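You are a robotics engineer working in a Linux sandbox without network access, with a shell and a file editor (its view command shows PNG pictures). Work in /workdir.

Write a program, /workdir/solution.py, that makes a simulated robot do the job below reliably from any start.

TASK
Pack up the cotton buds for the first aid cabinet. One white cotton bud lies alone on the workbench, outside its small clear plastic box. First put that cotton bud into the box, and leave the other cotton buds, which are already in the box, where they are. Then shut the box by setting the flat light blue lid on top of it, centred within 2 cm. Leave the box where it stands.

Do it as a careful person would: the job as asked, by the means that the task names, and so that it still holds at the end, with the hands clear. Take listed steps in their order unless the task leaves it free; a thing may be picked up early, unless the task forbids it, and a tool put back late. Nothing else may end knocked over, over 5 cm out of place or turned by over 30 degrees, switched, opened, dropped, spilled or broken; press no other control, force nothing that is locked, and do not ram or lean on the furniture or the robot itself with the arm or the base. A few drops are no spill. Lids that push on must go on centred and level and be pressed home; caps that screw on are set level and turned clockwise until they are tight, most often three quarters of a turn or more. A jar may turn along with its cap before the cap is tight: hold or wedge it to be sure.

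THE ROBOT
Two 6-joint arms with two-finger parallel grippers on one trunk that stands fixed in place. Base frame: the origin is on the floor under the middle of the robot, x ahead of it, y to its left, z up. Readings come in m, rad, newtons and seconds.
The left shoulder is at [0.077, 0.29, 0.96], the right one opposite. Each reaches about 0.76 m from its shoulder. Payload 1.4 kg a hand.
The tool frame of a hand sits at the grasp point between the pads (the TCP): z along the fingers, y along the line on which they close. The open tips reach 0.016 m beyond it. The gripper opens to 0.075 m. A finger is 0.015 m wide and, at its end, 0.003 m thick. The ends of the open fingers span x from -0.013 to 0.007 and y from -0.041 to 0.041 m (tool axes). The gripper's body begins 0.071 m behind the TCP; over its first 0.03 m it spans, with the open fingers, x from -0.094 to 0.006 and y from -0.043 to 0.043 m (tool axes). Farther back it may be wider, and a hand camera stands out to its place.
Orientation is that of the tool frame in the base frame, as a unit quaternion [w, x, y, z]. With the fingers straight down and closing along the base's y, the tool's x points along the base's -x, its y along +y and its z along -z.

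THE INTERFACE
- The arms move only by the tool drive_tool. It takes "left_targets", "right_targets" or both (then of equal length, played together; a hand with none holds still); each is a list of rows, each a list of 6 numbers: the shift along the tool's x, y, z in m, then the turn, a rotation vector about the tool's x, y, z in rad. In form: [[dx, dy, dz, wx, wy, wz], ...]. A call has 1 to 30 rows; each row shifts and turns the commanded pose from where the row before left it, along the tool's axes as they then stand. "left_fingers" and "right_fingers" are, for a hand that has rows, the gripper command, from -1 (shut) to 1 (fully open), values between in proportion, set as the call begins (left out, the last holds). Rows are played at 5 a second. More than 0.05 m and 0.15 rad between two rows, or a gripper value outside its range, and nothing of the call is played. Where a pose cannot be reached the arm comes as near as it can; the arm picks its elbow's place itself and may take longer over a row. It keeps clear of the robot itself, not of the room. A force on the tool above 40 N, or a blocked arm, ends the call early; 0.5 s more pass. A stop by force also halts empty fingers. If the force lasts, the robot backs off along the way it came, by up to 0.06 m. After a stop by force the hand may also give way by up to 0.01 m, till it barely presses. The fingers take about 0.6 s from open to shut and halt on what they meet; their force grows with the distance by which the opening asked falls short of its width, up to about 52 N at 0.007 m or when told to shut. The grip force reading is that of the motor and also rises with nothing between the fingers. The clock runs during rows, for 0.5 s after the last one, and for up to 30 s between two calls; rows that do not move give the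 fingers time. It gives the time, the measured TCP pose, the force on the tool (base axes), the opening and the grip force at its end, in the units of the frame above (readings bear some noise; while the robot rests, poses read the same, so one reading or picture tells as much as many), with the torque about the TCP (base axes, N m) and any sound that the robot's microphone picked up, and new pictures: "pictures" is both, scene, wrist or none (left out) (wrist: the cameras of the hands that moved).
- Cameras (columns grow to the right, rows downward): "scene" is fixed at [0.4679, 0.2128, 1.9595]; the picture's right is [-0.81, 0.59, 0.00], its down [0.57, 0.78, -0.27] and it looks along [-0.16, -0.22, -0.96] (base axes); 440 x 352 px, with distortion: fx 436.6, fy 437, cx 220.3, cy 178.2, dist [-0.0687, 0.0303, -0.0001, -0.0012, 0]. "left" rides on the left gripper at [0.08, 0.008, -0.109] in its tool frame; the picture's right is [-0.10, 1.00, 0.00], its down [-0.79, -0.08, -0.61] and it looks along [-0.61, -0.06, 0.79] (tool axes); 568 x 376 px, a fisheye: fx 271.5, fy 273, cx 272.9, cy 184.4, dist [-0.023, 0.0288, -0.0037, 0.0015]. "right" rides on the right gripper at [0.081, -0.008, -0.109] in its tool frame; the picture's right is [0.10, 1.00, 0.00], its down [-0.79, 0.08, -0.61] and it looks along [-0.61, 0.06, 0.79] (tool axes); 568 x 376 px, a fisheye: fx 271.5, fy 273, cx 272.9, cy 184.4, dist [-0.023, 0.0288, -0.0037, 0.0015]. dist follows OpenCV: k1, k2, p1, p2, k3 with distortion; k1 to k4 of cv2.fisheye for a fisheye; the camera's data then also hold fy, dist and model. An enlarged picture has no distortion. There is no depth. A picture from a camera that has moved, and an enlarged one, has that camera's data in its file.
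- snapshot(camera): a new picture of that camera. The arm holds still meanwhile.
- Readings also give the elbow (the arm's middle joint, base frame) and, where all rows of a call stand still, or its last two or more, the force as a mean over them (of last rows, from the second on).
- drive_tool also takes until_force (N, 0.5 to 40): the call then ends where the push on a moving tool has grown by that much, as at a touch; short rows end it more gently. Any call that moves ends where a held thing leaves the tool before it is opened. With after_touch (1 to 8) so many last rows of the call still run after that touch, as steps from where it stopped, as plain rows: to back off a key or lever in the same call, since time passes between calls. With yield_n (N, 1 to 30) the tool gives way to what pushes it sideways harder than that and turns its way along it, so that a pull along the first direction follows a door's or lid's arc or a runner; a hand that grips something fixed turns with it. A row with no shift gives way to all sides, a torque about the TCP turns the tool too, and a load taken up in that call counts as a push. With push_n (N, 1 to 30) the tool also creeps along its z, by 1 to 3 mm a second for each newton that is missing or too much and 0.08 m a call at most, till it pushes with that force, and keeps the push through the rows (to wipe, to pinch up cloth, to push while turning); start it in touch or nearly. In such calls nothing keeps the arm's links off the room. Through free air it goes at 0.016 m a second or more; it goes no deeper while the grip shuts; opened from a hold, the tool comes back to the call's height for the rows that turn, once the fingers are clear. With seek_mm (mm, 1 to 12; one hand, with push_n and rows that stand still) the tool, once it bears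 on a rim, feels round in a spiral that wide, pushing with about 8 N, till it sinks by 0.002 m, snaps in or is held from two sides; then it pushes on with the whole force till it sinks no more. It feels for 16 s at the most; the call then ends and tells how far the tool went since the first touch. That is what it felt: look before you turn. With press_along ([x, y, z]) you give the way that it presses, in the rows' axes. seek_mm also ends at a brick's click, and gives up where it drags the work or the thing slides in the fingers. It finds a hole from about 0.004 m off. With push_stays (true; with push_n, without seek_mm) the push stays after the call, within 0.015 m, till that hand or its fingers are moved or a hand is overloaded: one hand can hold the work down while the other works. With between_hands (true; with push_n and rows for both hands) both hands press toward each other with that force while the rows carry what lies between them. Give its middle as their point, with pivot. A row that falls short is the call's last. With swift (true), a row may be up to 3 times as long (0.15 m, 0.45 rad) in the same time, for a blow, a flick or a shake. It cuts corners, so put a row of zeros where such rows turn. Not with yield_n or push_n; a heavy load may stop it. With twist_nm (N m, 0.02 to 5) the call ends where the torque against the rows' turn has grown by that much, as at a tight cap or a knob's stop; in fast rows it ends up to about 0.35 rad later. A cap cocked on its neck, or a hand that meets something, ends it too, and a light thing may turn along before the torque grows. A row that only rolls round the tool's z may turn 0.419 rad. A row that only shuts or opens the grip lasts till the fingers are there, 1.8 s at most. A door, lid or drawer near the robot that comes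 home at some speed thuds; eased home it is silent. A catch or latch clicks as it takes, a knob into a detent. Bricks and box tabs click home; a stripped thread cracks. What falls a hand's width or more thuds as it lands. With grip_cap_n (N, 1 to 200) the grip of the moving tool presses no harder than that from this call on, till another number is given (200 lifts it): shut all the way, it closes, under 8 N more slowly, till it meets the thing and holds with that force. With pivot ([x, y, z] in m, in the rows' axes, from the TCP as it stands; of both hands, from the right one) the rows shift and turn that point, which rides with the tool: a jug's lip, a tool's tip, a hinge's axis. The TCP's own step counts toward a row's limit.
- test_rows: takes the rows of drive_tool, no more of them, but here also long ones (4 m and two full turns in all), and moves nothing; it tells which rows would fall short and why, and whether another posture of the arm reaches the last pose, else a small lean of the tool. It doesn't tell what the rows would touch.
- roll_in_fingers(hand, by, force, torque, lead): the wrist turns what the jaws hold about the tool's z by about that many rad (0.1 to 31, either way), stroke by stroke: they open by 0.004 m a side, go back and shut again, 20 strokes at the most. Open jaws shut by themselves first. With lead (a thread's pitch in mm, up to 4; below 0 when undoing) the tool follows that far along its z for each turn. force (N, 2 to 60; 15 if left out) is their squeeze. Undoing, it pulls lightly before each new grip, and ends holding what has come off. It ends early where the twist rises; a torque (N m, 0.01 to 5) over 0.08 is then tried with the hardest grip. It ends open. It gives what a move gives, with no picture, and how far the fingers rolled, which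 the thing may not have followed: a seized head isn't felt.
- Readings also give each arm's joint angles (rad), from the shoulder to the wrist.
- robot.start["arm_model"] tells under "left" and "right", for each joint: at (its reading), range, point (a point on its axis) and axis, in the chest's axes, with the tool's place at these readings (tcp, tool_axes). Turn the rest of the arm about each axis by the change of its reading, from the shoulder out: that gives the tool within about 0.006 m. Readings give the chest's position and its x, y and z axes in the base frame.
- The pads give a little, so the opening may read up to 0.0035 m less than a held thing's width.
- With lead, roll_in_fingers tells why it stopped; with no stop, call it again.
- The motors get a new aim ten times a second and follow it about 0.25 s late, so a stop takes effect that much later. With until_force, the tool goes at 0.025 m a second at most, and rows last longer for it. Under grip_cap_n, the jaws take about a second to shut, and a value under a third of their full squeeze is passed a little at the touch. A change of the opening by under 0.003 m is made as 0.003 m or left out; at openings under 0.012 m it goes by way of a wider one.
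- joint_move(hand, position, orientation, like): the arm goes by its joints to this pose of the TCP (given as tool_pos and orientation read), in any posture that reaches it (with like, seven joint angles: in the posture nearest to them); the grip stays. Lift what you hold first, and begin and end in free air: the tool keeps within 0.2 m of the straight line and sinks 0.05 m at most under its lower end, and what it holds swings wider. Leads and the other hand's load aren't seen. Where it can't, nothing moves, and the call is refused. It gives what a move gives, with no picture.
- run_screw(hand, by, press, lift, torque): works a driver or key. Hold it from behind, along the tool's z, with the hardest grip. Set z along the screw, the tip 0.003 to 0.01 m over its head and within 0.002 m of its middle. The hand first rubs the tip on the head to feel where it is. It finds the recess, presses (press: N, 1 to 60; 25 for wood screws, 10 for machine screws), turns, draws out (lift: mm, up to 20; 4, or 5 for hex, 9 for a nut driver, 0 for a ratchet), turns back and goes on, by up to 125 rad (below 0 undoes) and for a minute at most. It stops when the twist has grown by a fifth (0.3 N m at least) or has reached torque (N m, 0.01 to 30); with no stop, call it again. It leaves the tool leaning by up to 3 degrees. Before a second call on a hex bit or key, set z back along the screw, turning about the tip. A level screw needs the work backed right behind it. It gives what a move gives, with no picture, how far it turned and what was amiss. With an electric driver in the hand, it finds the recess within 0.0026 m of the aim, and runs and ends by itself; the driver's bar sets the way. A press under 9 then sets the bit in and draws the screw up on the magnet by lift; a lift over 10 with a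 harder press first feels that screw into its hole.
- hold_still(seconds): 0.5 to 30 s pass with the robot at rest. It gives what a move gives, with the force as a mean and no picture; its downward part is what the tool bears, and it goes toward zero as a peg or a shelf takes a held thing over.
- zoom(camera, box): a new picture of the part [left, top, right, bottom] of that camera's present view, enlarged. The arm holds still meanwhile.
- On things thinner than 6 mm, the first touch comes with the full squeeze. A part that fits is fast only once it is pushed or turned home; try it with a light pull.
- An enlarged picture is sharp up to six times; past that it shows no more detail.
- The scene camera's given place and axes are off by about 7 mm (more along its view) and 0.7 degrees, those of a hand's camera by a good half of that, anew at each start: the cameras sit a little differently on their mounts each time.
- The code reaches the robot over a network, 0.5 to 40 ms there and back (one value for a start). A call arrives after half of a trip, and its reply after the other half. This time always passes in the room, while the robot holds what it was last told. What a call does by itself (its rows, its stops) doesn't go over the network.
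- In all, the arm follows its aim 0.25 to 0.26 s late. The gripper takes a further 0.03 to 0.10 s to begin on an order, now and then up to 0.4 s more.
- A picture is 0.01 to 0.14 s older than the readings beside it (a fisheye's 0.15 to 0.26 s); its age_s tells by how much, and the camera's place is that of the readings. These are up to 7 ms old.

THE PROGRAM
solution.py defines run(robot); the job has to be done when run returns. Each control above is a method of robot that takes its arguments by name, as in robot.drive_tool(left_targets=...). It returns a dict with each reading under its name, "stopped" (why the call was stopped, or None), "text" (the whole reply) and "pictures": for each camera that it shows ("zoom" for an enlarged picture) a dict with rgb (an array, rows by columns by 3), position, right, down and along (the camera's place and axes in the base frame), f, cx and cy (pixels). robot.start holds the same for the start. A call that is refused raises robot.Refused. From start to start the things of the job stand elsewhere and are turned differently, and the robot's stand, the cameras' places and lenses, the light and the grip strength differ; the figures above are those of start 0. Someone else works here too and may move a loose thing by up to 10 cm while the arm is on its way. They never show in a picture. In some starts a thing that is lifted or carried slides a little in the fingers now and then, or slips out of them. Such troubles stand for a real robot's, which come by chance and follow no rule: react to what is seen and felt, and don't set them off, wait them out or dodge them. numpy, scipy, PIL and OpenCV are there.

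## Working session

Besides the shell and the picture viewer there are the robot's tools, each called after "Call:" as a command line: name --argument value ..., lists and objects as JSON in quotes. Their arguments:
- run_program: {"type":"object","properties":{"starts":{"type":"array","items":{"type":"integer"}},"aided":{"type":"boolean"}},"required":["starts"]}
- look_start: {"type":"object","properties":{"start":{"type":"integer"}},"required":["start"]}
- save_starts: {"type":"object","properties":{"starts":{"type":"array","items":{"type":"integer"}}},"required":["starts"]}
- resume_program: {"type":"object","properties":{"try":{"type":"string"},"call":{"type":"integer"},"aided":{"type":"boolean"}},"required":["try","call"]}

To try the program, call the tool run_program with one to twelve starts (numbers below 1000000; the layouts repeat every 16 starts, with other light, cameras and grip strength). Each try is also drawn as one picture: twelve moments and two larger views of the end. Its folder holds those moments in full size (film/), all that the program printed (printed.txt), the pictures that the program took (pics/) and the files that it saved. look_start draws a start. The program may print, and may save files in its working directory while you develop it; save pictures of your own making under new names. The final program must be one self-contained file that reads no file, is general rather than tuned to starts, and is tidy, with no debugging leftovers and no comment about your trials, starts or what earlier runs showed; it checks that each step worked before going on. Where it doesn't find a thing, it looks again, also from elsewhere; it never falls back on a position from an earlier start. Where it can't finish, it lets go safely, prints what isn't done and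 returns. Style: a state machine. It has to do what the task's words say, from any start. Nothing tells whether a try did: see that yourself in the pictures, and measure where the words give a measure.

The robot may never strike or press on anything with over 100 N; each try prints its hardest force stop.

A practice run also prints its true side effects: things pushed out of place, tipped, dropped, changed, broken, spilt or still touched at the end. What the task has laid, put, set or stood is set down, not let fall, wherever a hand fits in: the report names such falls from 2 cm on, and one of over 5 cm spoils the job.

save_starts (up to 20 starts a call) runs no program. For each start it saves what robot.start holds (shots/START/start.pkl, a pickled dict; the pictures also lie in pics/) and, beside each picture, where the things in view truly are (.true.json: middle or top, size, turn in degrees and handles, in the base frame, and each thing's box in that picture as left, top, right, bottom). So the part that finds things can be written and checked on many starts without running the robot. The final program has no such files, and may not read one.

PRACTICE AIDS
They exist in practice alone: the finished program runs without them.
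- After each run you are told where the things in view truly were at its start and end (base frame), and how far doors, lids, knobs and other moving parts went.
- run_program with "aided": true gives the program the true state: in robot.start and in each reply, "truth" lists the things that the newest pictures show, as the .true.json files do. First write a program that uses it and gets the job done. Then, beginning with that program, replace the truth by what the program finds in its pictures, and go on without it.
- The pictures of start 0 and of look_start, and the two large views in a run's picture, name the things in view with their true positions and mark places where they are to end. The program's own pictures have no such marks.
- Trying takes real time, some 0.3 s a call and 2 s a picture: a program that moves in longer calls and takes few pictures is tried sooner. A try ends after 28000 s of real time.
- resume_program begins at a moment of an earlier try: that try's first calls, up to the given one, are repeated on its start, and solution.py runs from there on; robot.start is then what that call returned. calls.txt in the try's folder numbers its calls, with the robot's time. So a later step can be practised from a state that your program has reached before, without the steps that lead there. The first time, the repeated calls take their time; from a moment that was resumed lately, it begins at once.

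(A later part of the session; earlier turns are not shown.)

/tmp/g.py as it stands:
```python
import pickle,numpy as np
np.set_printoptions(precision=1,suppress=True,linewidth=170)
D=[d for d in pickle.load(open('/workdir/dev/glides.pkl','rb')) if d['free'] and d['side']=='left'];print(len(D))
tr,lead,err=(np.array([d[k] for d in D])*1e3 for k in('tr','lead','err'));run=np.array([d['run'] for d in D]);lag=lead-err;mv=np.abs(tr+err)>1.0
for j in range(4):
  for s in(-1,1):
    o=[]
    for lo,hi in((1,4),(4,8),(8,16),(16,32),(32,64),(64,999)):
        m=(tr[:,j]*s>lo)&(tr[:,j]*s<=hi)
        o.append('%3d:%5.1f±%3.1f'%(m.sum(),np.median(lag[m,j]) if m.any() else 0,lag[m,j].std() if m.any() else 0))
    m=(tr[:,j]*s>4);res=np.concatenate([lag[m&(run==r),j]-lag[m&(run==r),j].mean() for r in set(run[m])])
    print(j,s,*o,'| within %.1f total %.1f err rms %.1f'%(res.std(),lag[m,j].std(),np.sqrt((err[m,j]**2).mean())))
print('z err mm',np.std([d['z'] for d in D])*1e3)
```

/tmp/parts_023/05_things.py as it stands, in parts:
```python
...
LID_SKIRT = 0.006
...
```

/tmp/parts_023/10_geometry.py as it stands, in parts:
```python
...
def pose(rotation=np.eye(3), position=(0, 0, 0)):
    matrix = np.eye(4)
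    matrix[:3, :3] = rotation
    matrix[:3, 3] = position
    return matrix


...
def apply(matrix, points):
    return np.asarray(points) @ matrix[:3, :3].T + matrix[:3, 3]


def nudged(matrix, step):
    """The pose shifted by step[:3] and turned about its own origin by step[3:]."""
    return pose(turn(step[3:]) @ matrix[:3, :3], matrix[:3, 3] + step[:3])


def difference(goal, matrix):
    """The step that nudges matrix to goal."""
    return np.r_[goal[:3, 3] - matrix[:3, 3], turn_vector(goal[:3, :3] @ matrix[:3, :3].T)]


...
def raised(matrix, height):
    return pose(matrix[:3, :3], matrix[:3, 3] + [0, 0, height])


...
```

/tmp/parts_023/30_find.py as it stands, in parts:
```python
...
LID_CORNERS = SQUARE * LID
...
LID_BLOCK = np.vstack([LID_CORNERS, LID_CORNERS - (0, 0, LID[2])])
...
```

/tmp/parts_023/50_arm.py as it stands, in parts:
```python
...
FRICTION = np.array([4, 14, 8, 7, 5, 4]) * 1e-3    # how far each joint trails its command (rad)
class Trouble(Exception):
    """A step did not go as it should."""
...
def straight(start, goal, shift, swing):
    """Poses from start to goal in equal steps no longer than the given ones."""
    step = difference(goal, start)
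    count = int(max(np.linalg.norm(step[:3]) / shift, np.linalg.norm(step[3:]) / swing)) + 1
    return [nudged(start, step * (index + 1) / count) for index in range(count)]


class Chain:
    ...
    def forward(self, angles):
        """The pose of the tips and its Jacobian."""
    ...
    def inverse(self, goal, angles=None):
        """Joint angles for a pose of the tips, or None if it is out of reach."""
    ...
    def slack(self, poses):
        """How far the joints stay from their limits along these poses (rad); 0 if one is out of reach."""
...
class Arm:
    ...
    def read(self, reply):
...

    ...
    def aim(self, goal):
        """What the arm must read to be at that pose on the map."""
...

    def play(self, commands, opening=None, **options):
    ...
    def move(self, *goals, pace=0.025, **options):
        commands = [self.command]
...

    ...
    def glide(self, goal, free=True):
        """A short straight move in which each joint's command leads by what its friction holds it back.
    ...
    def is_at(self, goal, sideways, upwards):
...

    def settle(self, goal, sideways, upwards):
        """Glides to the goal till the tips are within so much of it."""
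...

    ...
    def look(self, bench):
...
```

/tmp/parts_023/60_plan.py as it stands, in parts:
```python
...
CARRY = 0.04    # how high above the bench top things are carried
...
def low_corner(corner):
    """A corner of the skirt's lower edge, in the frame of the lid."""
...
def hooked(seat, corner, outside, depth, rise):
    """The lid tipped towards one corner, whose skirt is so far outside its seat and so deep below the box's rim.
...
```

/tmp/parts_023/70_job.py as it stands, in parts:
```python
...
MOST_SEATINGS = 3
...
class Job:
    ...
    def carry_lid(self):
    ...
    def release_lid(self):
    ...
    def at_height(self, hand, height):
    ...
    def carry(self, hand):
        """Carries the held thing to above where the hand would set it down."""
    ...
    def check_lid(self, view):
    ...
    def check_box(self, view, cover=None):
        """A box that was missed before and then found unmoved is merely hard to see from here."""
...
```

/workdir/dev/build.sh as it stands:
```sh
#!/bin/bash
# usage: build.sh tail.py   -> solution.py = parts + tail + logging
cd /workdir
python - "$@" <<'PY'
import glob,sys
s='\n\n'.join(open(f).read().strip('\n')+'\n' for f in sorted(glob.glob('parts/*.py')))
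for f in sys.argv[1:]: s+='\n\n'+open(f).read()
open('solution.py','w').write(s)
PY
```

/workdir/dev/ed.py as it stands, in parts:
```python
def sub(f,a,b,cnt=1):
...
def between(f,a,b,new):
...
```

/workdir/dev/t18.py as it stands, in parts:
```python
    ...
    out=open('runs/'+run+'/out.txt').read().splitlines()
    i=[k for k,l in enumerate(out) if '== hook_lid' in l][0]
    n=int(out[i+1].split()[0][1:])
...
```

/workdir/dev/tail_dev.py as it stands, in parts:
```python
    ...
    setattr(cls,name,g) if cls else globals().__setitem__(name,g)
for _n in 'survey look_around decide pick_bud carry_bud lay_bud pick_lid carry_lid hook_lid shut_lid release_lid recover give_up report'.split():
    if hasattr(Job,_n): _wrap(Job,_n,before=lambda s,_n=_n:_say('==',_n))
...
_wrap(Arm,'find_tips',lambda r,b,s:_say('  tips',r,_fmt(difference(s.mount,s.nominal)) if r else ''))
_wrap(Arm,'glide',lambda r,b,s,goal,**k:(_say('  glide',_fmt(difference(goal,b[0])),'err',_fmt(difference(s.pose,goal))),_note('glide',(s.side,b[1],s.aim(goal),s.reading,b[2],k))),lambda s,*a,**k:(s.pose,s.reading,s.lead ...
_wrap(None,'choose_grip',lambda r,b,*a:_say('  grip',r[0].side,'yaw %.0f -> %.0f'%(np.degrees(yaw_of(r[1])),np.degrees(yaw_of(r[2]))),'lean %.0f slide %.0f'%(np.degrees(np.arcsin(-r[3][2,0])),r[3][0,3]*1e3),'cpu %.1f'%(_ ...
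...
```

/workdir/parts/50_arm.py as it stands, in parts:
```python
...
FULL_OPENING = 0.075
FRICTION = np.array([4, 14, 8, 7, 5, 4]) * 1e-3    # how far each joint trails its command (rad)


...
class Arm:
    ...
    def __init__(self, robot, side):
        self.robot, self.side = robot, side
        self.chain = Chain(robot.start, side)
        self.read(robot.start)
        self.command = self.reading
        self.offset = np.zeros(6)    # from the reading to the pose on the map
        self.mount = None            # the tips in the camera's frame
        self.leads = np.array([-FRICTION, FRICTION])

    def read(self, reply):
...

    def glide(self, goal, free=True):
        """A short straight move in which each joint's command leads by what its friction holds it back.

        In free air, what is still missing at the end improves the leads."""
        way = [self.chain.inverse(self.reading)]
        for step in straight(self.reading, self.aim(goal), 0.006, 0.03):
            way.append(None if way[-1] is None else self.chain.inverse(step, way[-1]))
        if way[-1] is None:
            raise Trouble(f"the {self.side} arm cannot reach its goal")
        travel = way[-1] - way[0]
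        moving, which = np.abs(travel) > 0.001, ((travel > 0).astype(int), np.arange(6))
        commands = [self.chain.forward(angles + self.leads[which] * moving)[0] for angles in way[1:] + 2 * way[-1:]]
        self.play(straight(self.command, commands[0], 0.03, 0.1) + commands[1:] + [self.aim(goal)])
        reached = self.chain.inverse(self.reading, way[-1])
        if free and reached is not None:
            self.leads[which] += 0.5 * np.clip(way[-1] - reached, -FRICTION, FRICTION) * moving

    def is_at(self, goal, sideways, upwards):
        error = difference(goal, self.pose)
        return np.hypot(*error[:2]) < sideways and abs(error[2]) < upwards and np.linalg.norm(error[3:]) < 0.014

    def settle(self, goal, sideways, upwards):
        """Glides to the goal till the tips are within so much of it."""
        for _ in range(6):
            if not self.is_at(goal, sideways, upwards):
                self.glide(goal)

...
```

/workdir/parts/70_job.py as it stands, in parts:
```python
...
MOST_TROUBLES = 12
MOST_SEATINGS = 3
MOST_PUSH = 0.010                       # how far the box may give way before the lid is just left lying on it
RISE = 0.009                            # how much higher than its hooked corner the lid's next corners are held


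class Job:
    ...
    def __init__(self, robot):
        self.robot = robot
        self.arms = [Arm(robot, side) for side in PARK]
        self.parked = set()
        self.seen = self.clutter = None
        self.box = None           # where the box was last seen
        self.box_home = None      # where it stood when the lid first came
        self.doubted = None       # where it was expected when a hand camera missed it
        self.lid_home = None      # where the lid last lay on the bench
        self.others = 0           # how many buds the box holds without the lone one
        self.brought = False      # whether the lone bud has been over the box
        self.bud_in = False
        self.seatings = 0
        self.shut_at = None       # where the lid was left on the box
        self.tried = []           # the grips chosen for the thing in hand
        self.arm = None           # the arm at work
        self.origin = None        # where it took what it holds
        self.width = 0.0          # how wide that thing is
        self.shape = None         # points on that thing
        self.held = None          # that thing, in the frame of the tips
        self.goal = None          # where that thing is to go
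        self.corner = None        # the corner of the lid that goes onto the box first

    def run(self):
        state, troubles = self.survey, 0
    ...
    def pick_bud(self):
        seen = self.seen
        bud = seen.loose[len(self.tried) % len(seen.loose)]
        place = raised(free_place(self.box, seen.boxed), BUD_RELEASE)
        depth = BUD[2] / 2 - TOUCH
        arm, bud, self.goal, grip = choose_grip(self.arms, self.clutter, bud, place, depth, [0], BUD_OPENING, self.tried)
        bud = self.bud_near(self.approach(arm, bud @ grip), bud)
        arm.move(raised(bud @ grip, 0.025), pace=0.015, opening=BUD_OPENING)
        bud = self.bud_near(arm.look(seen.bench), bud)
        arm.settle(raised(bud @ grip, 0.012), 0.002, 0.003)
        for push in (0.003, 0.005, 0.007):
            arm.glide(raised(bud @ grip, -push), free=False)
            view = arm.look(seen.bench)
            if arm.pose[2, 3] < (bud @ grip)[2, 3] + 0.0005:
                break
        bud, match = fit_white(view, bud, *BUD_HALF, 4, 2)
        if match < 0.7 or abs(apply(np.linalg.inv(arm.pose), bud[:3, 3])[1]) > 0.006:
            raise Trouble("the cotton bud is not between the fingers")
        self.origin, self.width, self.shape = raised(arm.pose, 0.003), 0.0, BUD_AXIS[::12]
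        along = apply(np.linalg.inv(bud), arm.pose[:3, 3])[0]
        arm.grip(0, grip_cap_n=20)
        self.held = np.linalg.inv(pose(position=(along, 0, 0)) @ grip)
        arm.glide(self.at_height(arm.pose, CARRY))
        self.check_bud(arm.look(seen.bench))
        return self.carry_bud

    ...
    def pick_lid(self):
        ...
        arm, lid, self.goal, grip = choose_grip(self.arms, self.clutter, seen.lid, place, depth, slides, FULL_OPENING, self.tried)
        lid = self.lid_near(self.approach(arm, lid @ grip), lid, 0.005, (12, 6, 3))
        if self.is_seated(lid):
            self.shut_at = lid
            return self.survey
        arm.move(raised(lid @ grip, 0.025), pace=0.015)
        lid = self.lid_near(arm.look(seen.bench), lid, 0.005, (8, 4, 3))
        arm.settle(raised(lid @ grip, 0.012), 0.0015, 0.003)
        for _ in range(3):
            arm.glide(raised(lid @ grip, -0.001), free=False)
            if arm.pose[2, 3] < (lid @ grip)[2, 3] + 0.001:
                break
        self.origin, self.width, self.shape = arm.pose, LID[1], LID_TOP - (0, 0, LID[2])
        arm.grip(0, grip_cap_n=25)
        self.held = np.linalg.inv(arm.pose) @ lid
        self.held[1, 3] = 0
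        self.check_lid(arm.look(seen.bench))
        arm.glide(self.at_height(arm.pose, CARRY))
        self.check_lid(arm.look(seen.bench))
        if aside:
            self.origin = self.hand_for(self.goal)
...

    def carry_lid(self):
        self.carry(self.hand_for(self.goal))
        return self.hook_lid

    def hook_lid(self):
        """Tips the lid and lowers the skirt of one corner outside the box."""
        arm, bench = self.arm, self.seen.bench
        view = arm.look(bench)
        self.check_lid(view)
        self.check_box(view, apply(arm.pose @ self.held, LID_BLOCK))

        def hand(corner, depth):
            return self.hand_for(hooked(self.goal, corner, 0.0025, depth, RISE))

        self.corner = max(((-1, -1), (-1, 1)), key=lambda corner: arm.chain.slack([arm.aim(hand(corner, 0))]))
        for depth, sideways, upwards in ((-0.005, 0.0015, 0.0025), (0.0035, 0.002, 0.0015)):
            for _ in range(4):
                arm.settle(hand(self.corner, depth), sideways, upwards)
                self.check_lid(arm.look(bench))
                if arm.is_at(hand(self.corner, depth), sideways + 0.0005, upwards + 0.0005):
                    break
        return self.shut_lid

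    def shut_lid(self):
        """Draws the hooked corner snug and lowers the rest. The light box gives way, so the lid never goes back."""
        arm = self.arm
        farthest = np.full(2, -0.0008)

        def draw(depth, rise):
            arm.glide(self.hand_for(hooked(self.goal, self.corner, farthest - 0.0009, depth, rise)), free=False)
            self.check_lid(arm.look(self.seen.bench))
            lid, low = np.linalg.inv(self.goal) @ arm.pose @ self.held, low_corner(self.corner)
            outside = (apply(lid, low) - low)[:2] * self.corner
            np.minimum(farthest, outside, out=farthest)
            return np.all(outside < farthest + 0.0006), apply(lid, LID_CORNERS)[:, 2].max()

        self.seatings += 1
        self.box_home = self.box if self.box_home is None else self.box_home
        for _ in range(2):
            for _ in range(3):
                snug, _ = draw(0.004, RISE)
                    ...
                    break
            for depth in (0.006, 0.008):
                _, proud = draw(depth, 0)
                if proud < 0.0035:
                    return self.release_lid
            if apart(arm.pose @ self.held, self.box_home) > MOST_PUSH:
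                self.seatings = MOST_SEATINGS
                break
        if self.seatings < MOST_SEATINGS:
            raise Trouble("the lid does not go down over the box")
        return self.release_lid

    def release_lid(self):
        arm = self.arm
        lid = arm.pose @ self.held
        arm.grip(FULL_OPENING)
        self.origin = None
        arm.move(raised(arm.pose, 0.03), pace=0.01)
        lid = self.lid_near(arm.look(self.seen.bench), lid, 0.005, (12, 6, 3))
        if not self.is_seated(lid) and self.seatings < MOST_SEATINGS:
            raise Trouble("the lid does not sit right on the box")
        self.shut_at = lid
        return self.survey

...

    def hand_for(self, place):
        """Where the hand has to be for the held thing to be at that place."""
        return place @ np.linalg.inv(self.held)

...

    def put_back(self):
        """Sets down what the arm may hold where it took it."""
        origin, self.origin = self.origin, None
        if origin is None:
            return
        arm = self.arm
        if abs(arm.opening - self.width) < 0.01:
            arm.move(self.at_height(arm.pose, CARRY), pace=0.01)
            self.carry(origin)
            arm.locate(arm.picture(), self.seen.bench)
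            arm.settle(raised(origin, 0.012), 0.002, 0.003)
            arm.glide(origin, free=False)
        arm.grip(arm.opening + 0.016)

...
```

Call:
resume_program --try "023_start1017" --call 85

```text
start 1017: the program ran to its end; ended at 519 s after 462 calls; force stops 0; side effects: aid bud lid is still touched; picture: runs/025_start1017/film.png
truly, at the start (base frame, m): cotton bud middle [0.42, 0.1, 0.782], turned -60.0 degrees; cotton bud box middle [0.43, -0.12, 0.791], turned -90.0 degrees; cotton bud box lid middle [0.505, 0.04, 0.784], turned 0.0 degrees; cotton bud middle [0.409, -0.12, 0.784], turned -90.0 degrees; cotton bud middle [0.415, -0.122, 0.784], turned -90.0 degrees; cotton bud middle [0.421, -0.118, 0.784], turned -90.0 degrees; cotton bud middle [0.433, -0.121, 0.784], turned -90.0 degrees; cotton bud middle [0.439, -0.118, 0.784], turned -90.0 degrees; cotton bud middle [0.445, -0.122, 0.784], turned -90.0 degrees; cotton bud middle [0.451, -0.119, 0.784], turned -90.0 degrees; bandage roll middle [0.54, -0.135, 0.805]; spare shelf middle [0.43, 0.63, 0.789], turned -89.0 degrees; bandage roll middle [0.53, -0.06, 0.805]; wax tin middle [0.52, 0.3, 0.797], turned -90.0 degrees; lid middle [0.65, -0.08, 0.87], turned -90.0 degrees; wax applicator middle [0.49, 0.17, 0.807], turned -90.0 degrees
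truly, at the end (base frame, m): cotton bud middle [0.426, -0.121, 0.784], turned -91.0 degrees; cotton bud box middle [0.43, -0.12, 0.791], turned -90.0 degrees; cotton bud box lid middle [0.416, -0.129, 0.834], turned -90.0 degrees; cotton bud middle [0.415, -0.122, 0.784], turned -90.0 degrees; cotton bud middle [0.409, -0.12, 0.784], turned -90.0 degrees; cotton bud middle [0.421, -0.118, 0.784], turned -90.0 degrees; cotton bud middle [0.433, -0.121, 0.784], turned -90.0 degrees; cotton bud middle [0.439, -0.118, 0.784], turned -90.0 degrees; cotton bud middle [0.445, -0.122, 0.784], turned -90.0 degrees; cotton bud middle [0.451, -0.119, 0.784], turned -90.0 degrees; bandage roll middle [0.54, -0.135, 0.805]; bandage roll middle [0.53, -0.06, 0.805]; pill bottle middle [0.65, -0.08, 0.828], turned -90.0 degrees; lid middle [0.65, -0.08, 0.87], turned -90.0 degrees; antiseptic tube middle [0.67, 0.01, 0.836], turned -90.0 degrees; wax applicator middle [0.49, 0.17, 0.807], turned -90.0 degrees
```

```bash
cd /workdir; cat > /tmp/p.py <<'EOF'
import pickle,sys,numpy as np
np.set_printoptions(precision=1,suppress=True,linewidth=170)
o=pickle.load(open(sys.argv[1],'rb'))
for m,T in o.items():
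    for i,n in enumerate(('descent','draw')):
        for par in((0,1) if i else(None,)):
            TT=T if par is None else T[par::2]
            e=np.array([t[i][-1] for t in TT])*1e3;k=min(len(t[i]) for t in TT)
            z=np.array([t[i][-k:,2] for t in TT])*1e3
            print(m,n,par,'end mean',e.mean(0)[:3],'std',e.std(0)[:3],'rot rms %.1f'%np.sqrt((e[:,3:]**2).sum(1).mean()),'| z rms by step',np.sqrt((z**2).mean(0)),'max %.1f'%z.max())
EOF
python /tmp/p.py runs/025_start1017/probe.pkl
```

```text
A descent None end mean [-0.4  0.2 -0.3] std [1.  0.9 1.4] rot rms 5.0 | z rms by step [1.4] max 2.3
A draw 0 end mean [-0.2 -0.4 -1.1] std [1.1 0.8 0.5] rot rms 5.4 | z rms by step [1.2] max -0.4
A draw 1 end mean [ 0.   0.5 -0.9] std [0.5 0.8 1.8] rot rms 4.7 | z rms by step [2.] max 2.2
B descent None end mean [-0.3  0.5 -0.2] std [0.6 0.4 1.3] rot rms 3.9 | z rms by step [2.1 1.6 1.  1.3] max 1.9
B draw 0 end mean [-0.1 -0.3  0.3] std [0.4 0.4 0.5] rot rms 3.1 | z rms by step [1.  1.4 0.7 0.6 0.5] max 1.7
B draw 1 end mean [ 0.  -0.1  0.3] std [1.  0.6 0.8] rot rms 5.1 | z rms by step [0.9 1.1 1.1 1.1 0.8] max 1.5
C descent None end mean [-0.1 -0.4  0.4] std [0.9 1.  1.2] rot rms 5.6 | z rms by step [1.1 1.4 1.2] max 2.5
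C draw 0 end mean [ 0.4 -0.4 -0.1] std [0.9 0.4 0.4] rot rms 2.8 | z rms by step [1.  0.6 0.3 0.4] max 0.6
C draw 1 end mean [-0.3  0.8 -0.5] std [0.7 0.5 0.9] rot rms 4.0 | z rms by step [0.7 1.1 0.9 1. ] max 1.0
D descent None end mean [ 0.2 -0.2  0.2] std [0.6 0.6 0.6] rot rms 4.2 | z rms by step [2.2 1.5 1.8 1.2 0.6] max 1.8
D draw 0 end mean [ 0.2  0.2 -0.6] std [0.4 0.4 0.3] rot rms 3.3 | z rms by step [0.2 0.3 0.5 0.5 0.6 0.7] max 0.8
D draw 1 end mean [ 0.1 -0.2 -0.1] std [0.5 0.8 0.7] rot rms 6.4 | z rms by step [0.7 0.9 0.9 0.8 0.9 0.7 0.8] max 1.8
```

```bash
cd /workdir; cat dev/ed.py; python dev/t38.py '02[0-3]_*' '01[4-9]_*' >/dev/null; sed "s/=='left'/=='right'/" /tmp/g.py | sed 's/range(4)/range(6)/' > /tmp/g2.py; python /tmp/g2.py | cut -c1-170; sed 's/range(4)/range(4,6)/' /tmp/g.py > /tmp/g3.py; python /tmp/g3.py; cat dev/tail_drop.py
```

```text
def sub(f,a,b,cnt=1):
    s=open(f).read(); assert a in s,(f,a); open(f,'w').write(s.replace(a,b,cnt))
def between(f,a,b,new):
    s=open(f).read(); i=s.index(a); j=s.index(b,i) if b else len(s); open(f,'w').write(s[:i]+new+s[j:])
J='parts/70_job.py';F='parts/30_find.py';A='parts/50_arm.py';S='parts/45_survey.py';P='parts/60_plan.py';T='dev/tail_dev.py';M='parts/20_map.py';C='parts/40_clutter.py';G='parts/10_geometry.py'
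78
0 -1   7: -7.2±2.7  12: -4.5±0.8   7: -5.6±2.5   0:  0.0±0.0   2: -6.8±1.2   4: -7.8±1.1 | within 0.9 total 2.0 err rms 1.4
0 1   8:  5.3±1.9   5:  4.6±1.1   2:  5.9±0.4   1:  5.1±0.0   0:  0.0±0.0   0:  0.0±0.0 | within 0.9 total 1.0 err rms 1.2
1 -1   4:-18.5±0.5  10:-20.8±1.4   1:-19.0±0.0   2:-21.9±0.2  18:-18.3±3.1   0:  0.0±0.0 | within 2.3 total 2.7 err rms 4.1
1 1   1: 19.9±0.0   1: 14.8±0.0   6: 12.3±1.7  19: 12.4±3.7   6: 15.4±4.0   7:  9.2±3.8 | within 2.8 total 3.8 err rms 4.0
2 -1   5: -7.4±4.7   5:-11.5±3.9   2:-11.3±5.2   1: -7.4±0.0   6: -6.6±3.1  20:-10.6±6.4 | within 4.7 total 5.7 err rms 5.3
2 1   3:  3.0±8.3   5:  1.6±7.5  11:  3.5±5.3  15:  4.8±5.4   3:  8.4±5.5   0:  0.0±0.0 | within 3.7 total 6.0 err rms 4.2
3 -1   4: -4.4±2.7   3: -2.4±2.9   1:-10.3±0.0   7: -5.5±7.0  23: -7.1±4.1   2:-14.6±2.4 | within 4.1 total 5.1 err rms 5.0
3 1   5:  6.2±1.8   1:  6.7±0.0   2:  4.6±3.9   0:  0.0±0.0   1:  7.7±0.0  25:  6.9±4.6 | within 3.9 total 4.4 err rms 4.6
4 -1  14: -4.5±3.2   9: -6.8±2.2   2: -8.6±0.4   0:  0.0±0.0   1: -3.9±0.0   6: -9.9±1.5 | within 1.6 total 2.4 err rms 3.4
4 1   9:  6.0±2.6   3:  4.9±1.6   2:  6.2±2.3   0:  0.0±0.0   0:  0.0±0.0   0:  0.0±0.0 | within 1.1 total 2.0 err rms 2.2
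5 -1  13: -3.5±1.3   9: -4.8±2.4   1: -5.0±0.0   0:  0.0±0.0   4: -5.2±3.7   2: -5.8±1.0 | within 1.9 total 2.6 err rms 3.1
5 1   7:  2.2±3.8   5:  2.2±1.0   5:  5.4±1.8   0:  0.0±0.0   2:  7.1±0.5   0:  0.0±0.0 | within 1.7 total 2.5 err rms 2.5
z err mm 1.8916527006316217
730
4 -1 149: -5.7±3.6  63: -6.9±3.4  30: -7.0±3.4  16: -9.2±3.1   2: -7.8±2.4  23: -9.4±3.7 | within 2.6 total 3.6 err rms 3.3
4 1 119:  4.6±2.1  56:  4.8±2.4  20:  5.8±3.2  10:  5.6±4.3   6:  9.5±4.5   1:  2.7±0.0 | within 2.3 total 3.1 err rms 2.9
5 -1 145: -4.6±2.7  61: -4.9±2.6  31: -6.0±3.1  13: -5.9±2.4   1: -8.2±0.0   0:  0.0±0.0 | within 2.2 total 2.8 err rms 2.9
5 1 132:  4.5±2.6  48:  5.3±3.3  40:  5.6±2.9  11:  5.1±3.4   2:  9.4±1.0   0:  0.0±0.0 | within 2.0 total 3.2 err rms 3.0
z err mm 1.9459943318963593

_DROPS={(457,7):('bud',0.125),(469,-6):('bud',0.05),(541,116):('bud',0.022),(523,99):('lid',0.03),(490,68):('lid',0.06),(453,-1):('lid',0.008)}
_pending=[None];_armed=[None]
def _arm_drop(s,what):
    if _pending[0] is None:
        t=s.robot.start['truth'];t=t if isinstance(t,list) else t['things']
        c=[x for x in t if x['name']=='cotton bud box lid'][0]['centre']
        _pending[0]=_DROPS.get((round(c[0]*1000),round(c[1]*1000)),False)
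    if _pending[0] and _pending[0][0]==what: _armed[0]=_pending[0][1];_pending[0]=False
_wrap(Job,'carry_bud',before=lambda s:_arm_drop(s,'bud'))
_wrap(Job,'carry_lid',before=lambda s:_arm_drop(s,'lid'))
_move=Arm.move
def _dropping(s,*goals,**k):
    if _armed[0] is None: return _move(s,*goals,**k)
    d,_armed[0]=_armed[0],None
    way=[s.pose]
    for g in goals: way+=straight(way[-1],g,0.002,0.05)
    n=[i for i,p in enumerate(way) if apart(p,way[-1])<=d][0]
    _move(s,*(way[:n:10]+[way[n]]),**k)
    s.robot.drive_tool(**{s.side+'_targets':[[0]*6]*3,s.side+'_fingers':2*(s.opening+0.012)/0.075-1})
    s.grip(0)
    raise Trouble('DROPPED on purpose')
Arm.move=_dropping
```

```bash
cd /workdir; python - <<'EOF'
exec(open('dev/ed.py').read())
sub(A,'''FRICTION = np.array([4, 14, 8, 7, 5, 4]) * 1e-3    # how far each joint trails its command (rad)
''','''TRAIL = np.array([[-5, -17, -10, -6, -5, -4],    # how far each joint trails its command going backwards
                  [5, 12, 4, 6, 5, 4]]) * 1e-3   # and going forwards (rad)
''')
sub(A,'''        self.leads = np.array([-FRICTION, FRICTION])
''','')
between(A,'    def glide(','    def is_at(','''    def glide(self, goal, steps=7):
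        """An exact straight move. Each joint's command leads by what its friction holds it back,
        and half of what is still missing after a step is added to that lead."""
        whole = difference(self.aim(goal), self.reading)
        way = []
        for share in np.linspace(0, 1, steps + 1):
            way.append(self.chain.inverse(nudged(self.reading, whole * share), way[-1] if way else None))
            if way[-1] is None:
                raise Trouble(f"the {self.side} arm cannot reach its goal")
        travel = way[-1] - way[0]
        lead = np.where(travel > 0, TRAIL[1], TRAIL[0]) * (np.abs(travel) > 0.002)
        for angles in way[1:]:
            self.play(straight(self.command, self.chain.forward(angles + lead)[0], 0.01, 0.05))
            tips, jacobian = self.chain.forward(angles)
            missing = np.linalg.lstsq(jacobian, difference(tips, self.reading), rcond=None)[0]
            lead += 0.5 * np.clip(missing, -0.008, 0.008)

''')
sub(A,'''        for _ in range(6):
            if not self.is_at''','''        for _ in range(3):
            if not self.is_at''')
sub(J,'''MOST_SEATINGS = 3
MOST_PUSH = 0.010                       # how far the box may give way before the lid is just left lying on it
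RISE = 0.009                            # how much higher than its hooked corner the lid's next corners are held
''','''MOST_HOOKINGS = 3
HOOK_DEPTH = 0.0045                     # how far below the box's rim the lid's hooked corner is held
RISE = 0.009                            # how much higher than that corner the next corners are held
PLAY = 0.0008                           # between the skirt and the box, on each side
''')
sub(J,'''        self.box_home = None      # where it stood when the lid first came
''','')
sub(J,'self.seatings = 0','self.hookings = 0')
sub(J,'''        self.corner = None        # the corner of the lid that goes onto the box first
''','''        self.corner = None        # the corner of the lid that goes onto the box first
        self.drawn = None         # the least that this corner has been outside its seat, along and across
''')
sub(J,'''        for push in (0.003, 0.005, 0.007):
            arm.glide(raised(bud @ grip, -push), free=False)''','''        for push in (0.002, 0.003, 0.004):
            arm.glide(raised(bud @ grip, -push))''')
sub(J,'''        arm.glide(self.at_height(arm.pose, CARRY))
        self.check_bud''','''        arm.glide(self.at_height(arm.pose, CARRY), steps=3)
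        self.check_bud''')
sub(J,'''        for _ in range(3):
            arm.glide(raised(lid @ grip, -0.001), free=False)
            if arm.pose[2, 3] < (lid @ grip)[2, 3] + 0.001:
                break
''','''        arm.settle(lid @ grip, 0.003, 0.001)
''')
sub(J,'''        arm.glide(self.at_height(arm.pose, CARRY))
        self.check_lid''','''        arm.glide(self.at_height(arm.pose, CARRY), steps=3)
        self.check_lid''')
sub(J,'arm.glide(origin, free=False)','arm.glide(origin)')
between(J,'    def carry_lid(','    def release_lid(','''    def carry_lid(self):
        arm = self.arm
        self.carry(self.hand_for(self.goal))
        view = arm.look(self.seen.bench)
        self.check_lid(view)
        self.check_box(view, apply(arm.pose @ self.held, LID_BLOCK))
        hands = {corner: self.hand_for(hooked(self.goal, corner, 0, 0, RISE)) for corner in ((-1, -1), (-1, 1))}
        self.corner = max(hands, key=lambda corner: arm.chain.slack([arm.aim(hands[corner])]))
        self.drawn = np.full(2, -PLAY)
        return self.hook_lid if self.hookings < MOST_HOOKINGS else self.lay_lid

    def hook_lid(self):
        """Tips the lid and lowers the skirt of one corner outside the box."""
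        self.hookings += 1
        self.bring_lid(hooked(self.goal, self.corner, 0.0025, -0.005, RISE), 0.0015, 0.0025)
        self.bring_lid(hooked(self.goal, self.corner, 0.0025, HOOK_DEPTH, RISE), 0.0015, 0.001)
        return self.draw_lid

    def draw_lid(self):
        """Draws the hooked corner snug against the box."""
        for _ in range(3):
            if not self.is_hooked():
                break
            snug = self.draw(HOOK_DEPTH, RISE)
            if snug and self.is_hooked():
                return self.lower_lid
        return self.hook_again

    def lower_lid(self):
        self.draw(LID_SKIRT, 0)
        proud = apply(self.off_goal(), LID_CORNERS)[:, 2].max()
        return self.release_lid if proud < 0.0035 else self.hook_again

    def hook_again(self):
        """The second attempt follows at once; before any other, the box is looked at anew."""
        if self.hookings > 1:
            raise Trouble("the lid does not go down over the box")
        return self.hook_lid

    def lay_lid(self):
        """The last resort: sets the lid down level on the middle of the box."""
        self.bring_lid(raised(self.goal, LID_SKIRT + 0.005), 0.001, 0.002)
        self.arm.glide(self.hand_for(raised(self.goal, 0.003)))
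        return self.release_lid

''')
sub(J,'self.seatings < MOST_SEATINGS','self.hookings < MOST_HOOKINGS')
sub(J,'''    def hand_for(self, place):''','''    def is_hooked(self):
        low = low_corner(self.corner)
        return (apply(self.off_goal(), low) - low)[2] < LID_SKIRT - 0.002

    def off_goal(self):
        """The held thing in the frame of its goal."""
        return np.linalg.inv(self.goal) @ self.arm.pose @ self.held

    def hand_for(self, place):''')
sub(J,'''    def put_back(self):''','''    def bring_lid(self, place, sideways, upwards):
        """Brings the held lid to within so much of that place, as the hand camera sees it."""
        arm = self.arm
        for _ in range(3):
            arm.settle(self.hand_for(place), sideways, upwards)
            self.check_lid(arm.look(self.seen.bench))
            if arm.is_at(self.hand_for(place), sideways + 0.0005, upwards + 0.0005):
                break

    def draw(self, depth, rise):
        """Draws the hooked corner a little farther than it has been, since the light box gives way.

        Tells whether it still bears on the box both ways."""
        arm, low = self.arm, low_corner(self.corner)
        arm.glide(self.hand_for(hooked(self.goal, self.corner, self.drawn - 0.0009, depth, rise)))
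        self.check_lid(arm.look(self.seen.bench))
        outside = (apply(self.off_goal(), low) - low)[:2] * self.corner
        self.drawn = np.minimum(self.drawn, outside)
        return np.all(outside < self.drawn + 0.0006)

    def put_back(self):''')
sub(T,'carry_lid hook_lid shut_lid release_lid','carry_lid hook_lid draw_lid lower_lid hook_again lay_lid release_lid')
sub(T,"lambda s,*a,**k:(s.pose,s.reading,s.leads.copy())","lambda s,*a,**k:(s.pose,s.reading,None)")
EOF
cat dev/sum.py; grep -n "free=\|FRICTION\|seatings\|box_home" parts/*; dev/build.sh dev/tail_dev.py; python -c "import solution"
```

```text
import sys,glob,re,os,pickle,numpy as np
for d in sorted(sum((glob.glob('/workdir/runs/%s_*'%a) for a in sys.argv[1:]),[]),key=os.path.getmtime):
    if not os.path.exists(d+'/out.txt'): print(d,'no log');continue
    L=open(d+'/out.txt').read().splitlines()
    st=[l.split('== ')[1] for l in L if '== ' in l]
    short={'survey':'S','decide':'','look_around':'LA','pick_bud':'pb','carry_bud':'','lay_bud':'lb','pick_lid':'pl','carry_lid':'c','hook_lid':'h','shut_lid':'sh','release_lid':'r','recover':'REC','report':'end'}
    looks=[float(l.split('look ')[1][:4]) for l in L if '  look ' in l]
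    sh=[np.array(l.rsplit('[',1)[1].rstrip(']').split(),float) for l in L if '  lid [' in l]
    wh=[float(l.split('white ')[1][:4]) for l in L if '  white ' in l and ' 960 ' not in l and ' 2535 ' not in l]
    print(os.path.basename(d),L[-1].split(']')[0][1:],' '.join(filter(None,(short.get(s,s) for s in st))),'| look>=%.2f'%min(looks or [0]),'lidmin %.2f'%min([s.min() for s in sh] or [0]),'box',wh)
    print('    ',' | '.join(re.sub(r'\s+',' ',l.split('] ',1)[1]).replace(' cpu',';').split(';')[0].strip() for l in L if '  grip' in l or '  rim' in l))
    for l in L:
        if 'TROUBLE' in l or 'STOPPED' in l or 'SOUND' in l: print('    ',l[:200])
    rel=[l for l in L if 'REL lid' in l];i=[k for k,l in enumerate(L) if '== shut_lid' in l]
    if i: print('     draws',[re.sub(r'\s+',' ',l.split('true ')[1].split(' bias')[0]) for l in L[i[-1]:] if 'REL lid' in l] or sum('  glide' in l for l in L[i[-1]:]))
```

```bash
cd /workdir; python - <<'EOF'
exec(open('dev/ed.py').read())
f='dev/sum.py'
sub(f,"'shut_lid':'sh'","'draw_lid':'d','lower_lid':'lo','hook_again':'AGAIN','lay_lid':'LAY'")
sub(f,"if '== shut_lid' in l]","if '== hook_lid' in l]")
sub(f,"""    print('    ',' | '.join(re.sub(r'\\s+',' ',l.split('] ',1)[1]).replace(' cpu',';').split(';')[0].strip() for l in L if '  grip' in l or '  rim' in l))""",
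"""    ge=np.array([np.array(l.rsplit('[',1)[1].rstrip(']').split(),float) for l in L if '  glide' in l]).reshape(-1,6)
    print('    ',' | '.join(re.sub(r'\\s+',' ',l.split('] ',1)[1]).replace(' cpu',';').split(';')[0].strip() for l in L if '  grip' in l),'| glides',len(ge),'med err',np.median(abs(ge[:,:3]),axis=0).round(1))""")
EOF
```

```text
(no output)
```

Call:
run_program --starts '[1016,1017,1021,1022,3008,3011]' --aided true

```text
start 1016: the program ran to its end; ended at 279 s after 259 calls; force stops 0; side effects: none; picture: runs/026_start1016/film.png
truly, at the start (base frame, m): cotton bud middle [0.42, 0.1, 0.782], turned -60.0 degrees; cotton bud box middle [0.43, -0.12, 0.791], turned -90.0 degrees; cotton bud box lid middle [0.535, 0.054, 0.784], turned 0.0 degrees; cotton bud middle [0.409, -0.12, 0.784], turned -90.0 degrees; cotton bud middle [0.415, -0.122, 0.784], turned -90.0 degrees; cotton bud middle [0.421, -0.118, 0.784], turned -90.0 degrees; cotton bud middle [0.433, -0.121, 0.784], turned -90.0 degrees; cotton bud middle [0.439, -0.118, 0.784], turned -90.0 degrees; cotton bud middle [0.445, -0.122, 0.784], turned -90.0 degrees; cotton bud middle [0.451, -0.119, 0.784], turned -90.0 degrees; bandage roll middle [0.53, -0.06, 0.805]; bandage roll middle [0.54, -0.135, 0.805]; spare shelf middle [0.43, 0.63, 0.789], turned -89.0 degrees; wax tin middle [0.52, 0.3, 0.797], turned -90.0 degrees; lid middle [0.65, -0.08, 0.87], turned -90.0 degrees; pill bottle middle [0.65, -0.08, 0.828], turned -90.0 degrees
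truly, at the end (base frame, m): cotton bud middle [0.43, -0.123, 0.784], turned -90.0 degrees; cotton bud box middle [0.432, -0.124, 0.791], turned -90.0 degrees; cotton bud box lid middle [0.433, -0.124, 0.8], turned -90.0 degrees; spare shelf middle [0.43, 0.63, 0.789], turned -89.0 degrees; wax tin middle [0.52, 0.3, 0.797], turned -90.0 degrees; wax applicator middle [0.49, 0.17, 0.807], turned -90.0 degrees; cotton bud middle [0.423, -0.122, 0.784], turned -90.0 degrees; cotton bud middle [0.441, -0.122, 0.784], turned -90.0 degrees; hinge middle [0.652, 0.526, 0.783], turned -80.0 degrees
Trouble: the lid is not where it should be
Done: the cotton bud is in the box and the lid is on.

start 1017: the program ran to its end; ended at 204 s after 217 calls; force stops 0; side effects: none; picture: runs/026_start1017/film.png
truly, at the start (base frame, m): cotton bud middle [0.42, 0.1, 0.782], turned -60.0 degrees; cotton bud box middle [0.43, -0.12, 0.791], turned -90.0 degrees; cotton bud box lid middle [0.505, 0.04, 0.784], turned 0.0 degrees; cotton bud middle [0.409, -0.12, 0.784], turned -90.0 degrees; cotton bud middle [0.415, -0.122, 0.784], turned -90.0 degrees; cotton bud middle [0.421, -0.118, 0.784], turned -90.0 degrees; cotton bud middle [0.433, -0.121, 0.784], turned -90.0 degrees; cotton bud middle [0.439, -0.118, 0.784], turned -90.0 degrees; cotton bud middle [0.445, -0.122, 0.784], turned -90.0 degrees; cotton bud middle [0.451, -0.119, 0.784], turned -90.0 degrees; bandage roll middle [0.54, -0.135, 0.805]; spare shelf middle [0.43, 0.63, 0.789], turned -89.0 degrees; bandage roll middle [0.53, -0.06, 0.805]; wax tin middle [0.52, 0.3, 0.797], turned -90.0 degrees; lid middle [0.65, -0.08, 0.87], turned -90.0 degrees; wax applicator middle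 [0.49, 0.17, 0.807], turned -90.0 degrees
truly, at the end (base frame, m): cotton bud middle [0.43, -0.125, 0.784], turned -91.0 degrees; cotton bud box middle [0.432, -0.126, 0.791], turned -90.0 degrees; cotton bud box lid middle [0.433, -0.126, 0.8], turned -90.0 degrees; spare shelf middle [0.43, 0.63, 0.789], turned -89.0 degrees; wax tin middle [0.52, 0.3, 0.797], turned -90.0 degrees; wax applicator middle [0.49, 0.17, 0.807], turned -90.0 degrees; cotton bud middle [0.411, -0.125, 0.784], turned -91.0 degrees; cotton bud middle [0.423, -0.123, 0.784], turned -90.0 degrees
Trouble: the cotton bud is no longer where it was
Done: the cotton bud is in the box and the lid is on.

start 1021: the program ran to its end; ended at 476 s after 508 calls; force stops 0; side effects: none; picture: runs/026_start1021/film.png
truly, at the start (base frame, m): cotton bud middle [0.42, 0.1, 0.782], turned -60.0 degrees; cotton bud box middle [0.43, -0.12, 0.791], turned -90.0 degrees; cotton bud box lid middle [0.523, 0.099, 0.784], turned 0.0 degrees; cotton bud middle [0.409, -0.12, 0.784], turned -90.0 degrees; cotton bud middle [0.415, -0.122, 0.784], turned -90.0 degrees; cotton bud middle [0.421, -0.118, 0.784], turned -90.0 degrees; wax applicator middle [0.49, 0.17, 0.807], turned -90.0 degrees; cotton bud middle [0.433, -0.121, 0.784], turned -90.0 degrees; cotton bud middle [0.439, -0.118, 0.784], turned -90.0 degrees; cotton bud middle [0.445, -0.122, 0.784], turned -90.0 degrees; cotton bud middle [0.451, -0.119, 0.784], turned -90.0 degrees; bandage roll middle [0.54, -0.135, 0.805]; bandage roll middle [0.53, -0.06, 0.805]; wax tin middle [0.52, 0.3, 0.797], turned -90.0 degrees; box of gauze pads middle [0.65, 0.11, 0.832], turned -96.0 degrees; lid middle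 [0.65, -0.08, 0.87], turned -90.0 degrees
truly, at the end (base frame, m): cotton bud box middle [0.43, -0.125, 0.791], turned -89.0 degrees; cotton bud box lid middle [0.431, -0.125, 0.8], turned -89.0 degrees; spare shelf middle [0.43, 0.63, 0.789], turned -89.0 degrees; wax tin middle [0.52, 0.3, 0.797], turned -90.0 degrees; wax applicator middle [0.49, 0.17, 0.807], turned -90.0 degrees; cotton bud middle [0.409, -0.125, 0.784], turned -90.0 degrees; cotton bud middle [0.42, -0.123, 0.784], turned -88.0 degrees; cotton bud middle [0.439, -0.123, 0.784], turned -89.0 degrees; hinge middle [0.652, 0.526, 0.783], turned -80.0 degrees
Trouble: the cotton bud is no longer where it was
Trouble: the cotton bud does not go down into the box
Trouble: the cotton bud has shifted in the fingers
Trouble: the cotton bud is no longer where it was
Done: the cotton bud is in the box and the lid is on.

start 1022: the program ran to its end; ended at 188 s after 212 calls; force stops 0; side effects: none; picture: runs/026_start1022/film.png
truly, at the start (base frame, m): cotton bud middle [0.37, 0.1, 0.782], turned -60.0 degrees; cotton bud box middle [0.38, -0.12, 0.791], turned -90.0 degrees; cotton bud box lid middle [0.49, 0.068, 0.784], turned 0.0 degrees; cotton bud middle [0.359, -0.12, 0.784], turned -90.0 degrees; cotton bud middle [0.365, -0.122, 0.784], turned -90.0 degrees; cotton bud middle [0.371, -0.118, 0.784], turned -90.0 degrees; cotton bud middle [0.383, -0.121, 0.784], turned -90.0 degrees; cotton bud middle [0.389, -0.118, 0.784], turned -90.0 degrees; cotton bud middle [0.395, -0.122, 0.784], turned -90.0 degrees; cotton bud middle [0.401, -0.119, 0.784], turned -90.0 degrees; wax applicator middle [0.44, 0.17, 0.807], turned -90.0 degrees; bandage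 roll middle [0.49, -0.135, 0.805]; bandage roll middle [0.48, -0.06, 0.805]; wax tin middle [0.47, 0.3, 0.797], turned -90.0 degrees; lid middle [0.6, -0.08, 0.87], turned -90.0 degrees; box of gauze pads middle [0.6, 0.11, 0.832], turned -96.0 degrees
truly, at the end (base frame, m): cotton bud middle [0.375, -0.12, 0.784], turned -90.0 degrees; cotton bud box middle [0.379, -0.122, 0.791], turned -90.0 degrees; cotton bud box lid middle [0.378, -0.122, 0.8], turned -90.0 degrees; spare shelf middle [0.38, 0.63, 0.789], turned -89.0 degrees; wax tin middle [0.47, 0.3, 0.797], turned -90.0 degrees; hinge middle [0.602, 0.526, 0.783], turned -80.0 degrees; wax applicator middle [0.44, 0.17, 0.807], turned -90.0 degrees; cotton bud middle [0.364, -0.123, 0.784], turned -90.0 degrees; cotton bud middle [0.357, -0.121, 0.784], turned -90.0 degrees; cotton bud middle [0.37, -0.12, 0.784], turned -90.0 degrees; cotton bud middle [0.382, -0.122, 0.784], turned -90.0 degrees; cotton bud middle [0.388, -0.12, 0.784], turned -90.0 degrees; cotton bud middle [0.4, -0.121, 0.784], turned -90.0 degrees; hinge middle [0.6, 0.616, 0.783], turned -90.0 degrees; screw tin middle [0.62, 0.39, 0.79], turned -98.0 degrees; bandage roll middle [0.49, -0.135, 0.805]
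Done: the cotton bud is in the box and the lid is on.

start 3008: the program ran to its end; ended at 186 s after 220 calls; force stops 0; side effects: none; picture: runs/026_start3008/film.png
truly, at the start (base frame, m): cotton bud middle [0.42, 0.1, 0.782], turned -60.0 degrees; cotton bud box middle [0.43, -0.12, 0.791], turned -90.0 degrees; cotton bud box lid middle [0.469, -0.006, 0.784], turned 0.0 degrees; cotton bud middle [0.409, -0.12, 0.784], turned -90.0 degrees; cotton bud middle [0.415, -0.122, 0.784], turned -90.0 degrees; cotton bud middle [0.421, -0.118, 0.784], turned -90.0 degrees; cotton bud middle [0.433, -0.121, 0.784], turned -90.0 degrees; cotton bud middle [0.439, -0.118, 0.784], turned -90.0 degrees; cotton bud middle [0.445, -0.122, 0.784], turned -90.0 degrees; cotton bud middle [0.451, -0.119, 0.784], turned -90.0 degrees; spare shelf middle [0.43, 0.63, 0.789], turned -89.0 degrees; bandage roll middle [0.54, -0.135, 0.805]; bandage roll middle [0.53, -0.06, 0.805]; wax tin middle [0.52, 0.3, 0.797], turned -90.0 degrees; lid middle [0.65, -0.08, 0.87], turned -90.0 degrees; wax applicator middle [0.49, 0.17, 0.807], turned -90.0 degrees
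truly, at the end (base frame, m): cotton bud middle [0.429, -0.123, 0.784], turned -92.0 degrees; cotton bud box middle [0.431, -0.123, 0.791], turned -90.0 degrees; cotton bud box lid middle [0.432, -0.123, 0.8], turned -91.0 degrees; spare shelf middle [0.43, 0.63, 0.789], turned -89.0 degrees; wax tin middle [0.52, 0.3, 0.797], turned -90.0 degrees; wax applicator middle [0.49, 0.17, 0.807], turned -90.0 degrees; cotton bud middle [0.41, -0.122, 0.784], turned -90.0 degrees; cotton bud middle [0.416, -0.124, 0.784], turned -90.0 degrees; hinge middle [0.652, 0.526, 0.783], turned -80.0 degrees
Done: the cotton bud is in the box and the lid is on.

start 3011: the program ran to its end; ended at 172 s after 205 calls; force stops 0; side effects: none; picture: runs/026_start3011/film.png
truly, at the start (base frame, m): cotton bud middle [0.42, 0.15, 0.782], turned -60.0 degrees; cotton bud box middle [0.43, -0.07, 0.791], turned -90.0 degrees; cotton bud box lid middle [0.513, 0.067, 0.784], turned 0.0 degrees; cotton bud middle [0.409, -0.07, 0.784], turned -90.0 degrees; cotton bud middle [0.415, -0.072, 0.784], turned -90.0 degrees; cotton bud middle [0.421, -0.068, 0.784], turned -90.0 degrees; cotton bud middle [0.433, -0.071, 0.784], turned -90.0 degrees; cotton bud middle [0.439, -0.068, 0.784], turned -90.0 degrees; cotton bud middle [0.445, -0.072, 0.784], turned -90.0 degrees; cotton bud middle [0.451, -0.069, 0.784], turned -90.0 degrees; wax applicator middle [0.49, 0.22, 0.807], turned -90.0 degrees; bandage roll middle [0.53, -0.01, 0.805]; bandage roll middle [0.54, -0.085, 0.805]; wax tin middle [0.52, 0.35, 0.797], turned -90.0 degrees; box of gauze pads middle [0.65, 0.16, 0.832], turned -96.0 degrees; lid middle [0.65, -0.03, 0.87], turned -90.0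 degrees
truly, at the end (base frame, m): cotton bud box middle [0.428, -0.07, 0.791], turned -90.0 degrees; cotton bud box lid middle [0.427, -0.069, 0.8], turned -90.0 degrees; wax tin middle [0.52, 0.35, 0.797], turned -90.0 degrees; spare shelf middle [0.43, 0.68, 0.789], turned -89.0 degrees; wax applicator middle [0.49, 0.22, 0.807], turned -90.0 degrees; brass screw middle [0.651, 0.414, 0.786], turned 176.0 degrees; brass screw middle [0.657, 0.441, 0.786], turned 67.0 degrees
Done: the cotton bud is in the box and the lid is on.
```

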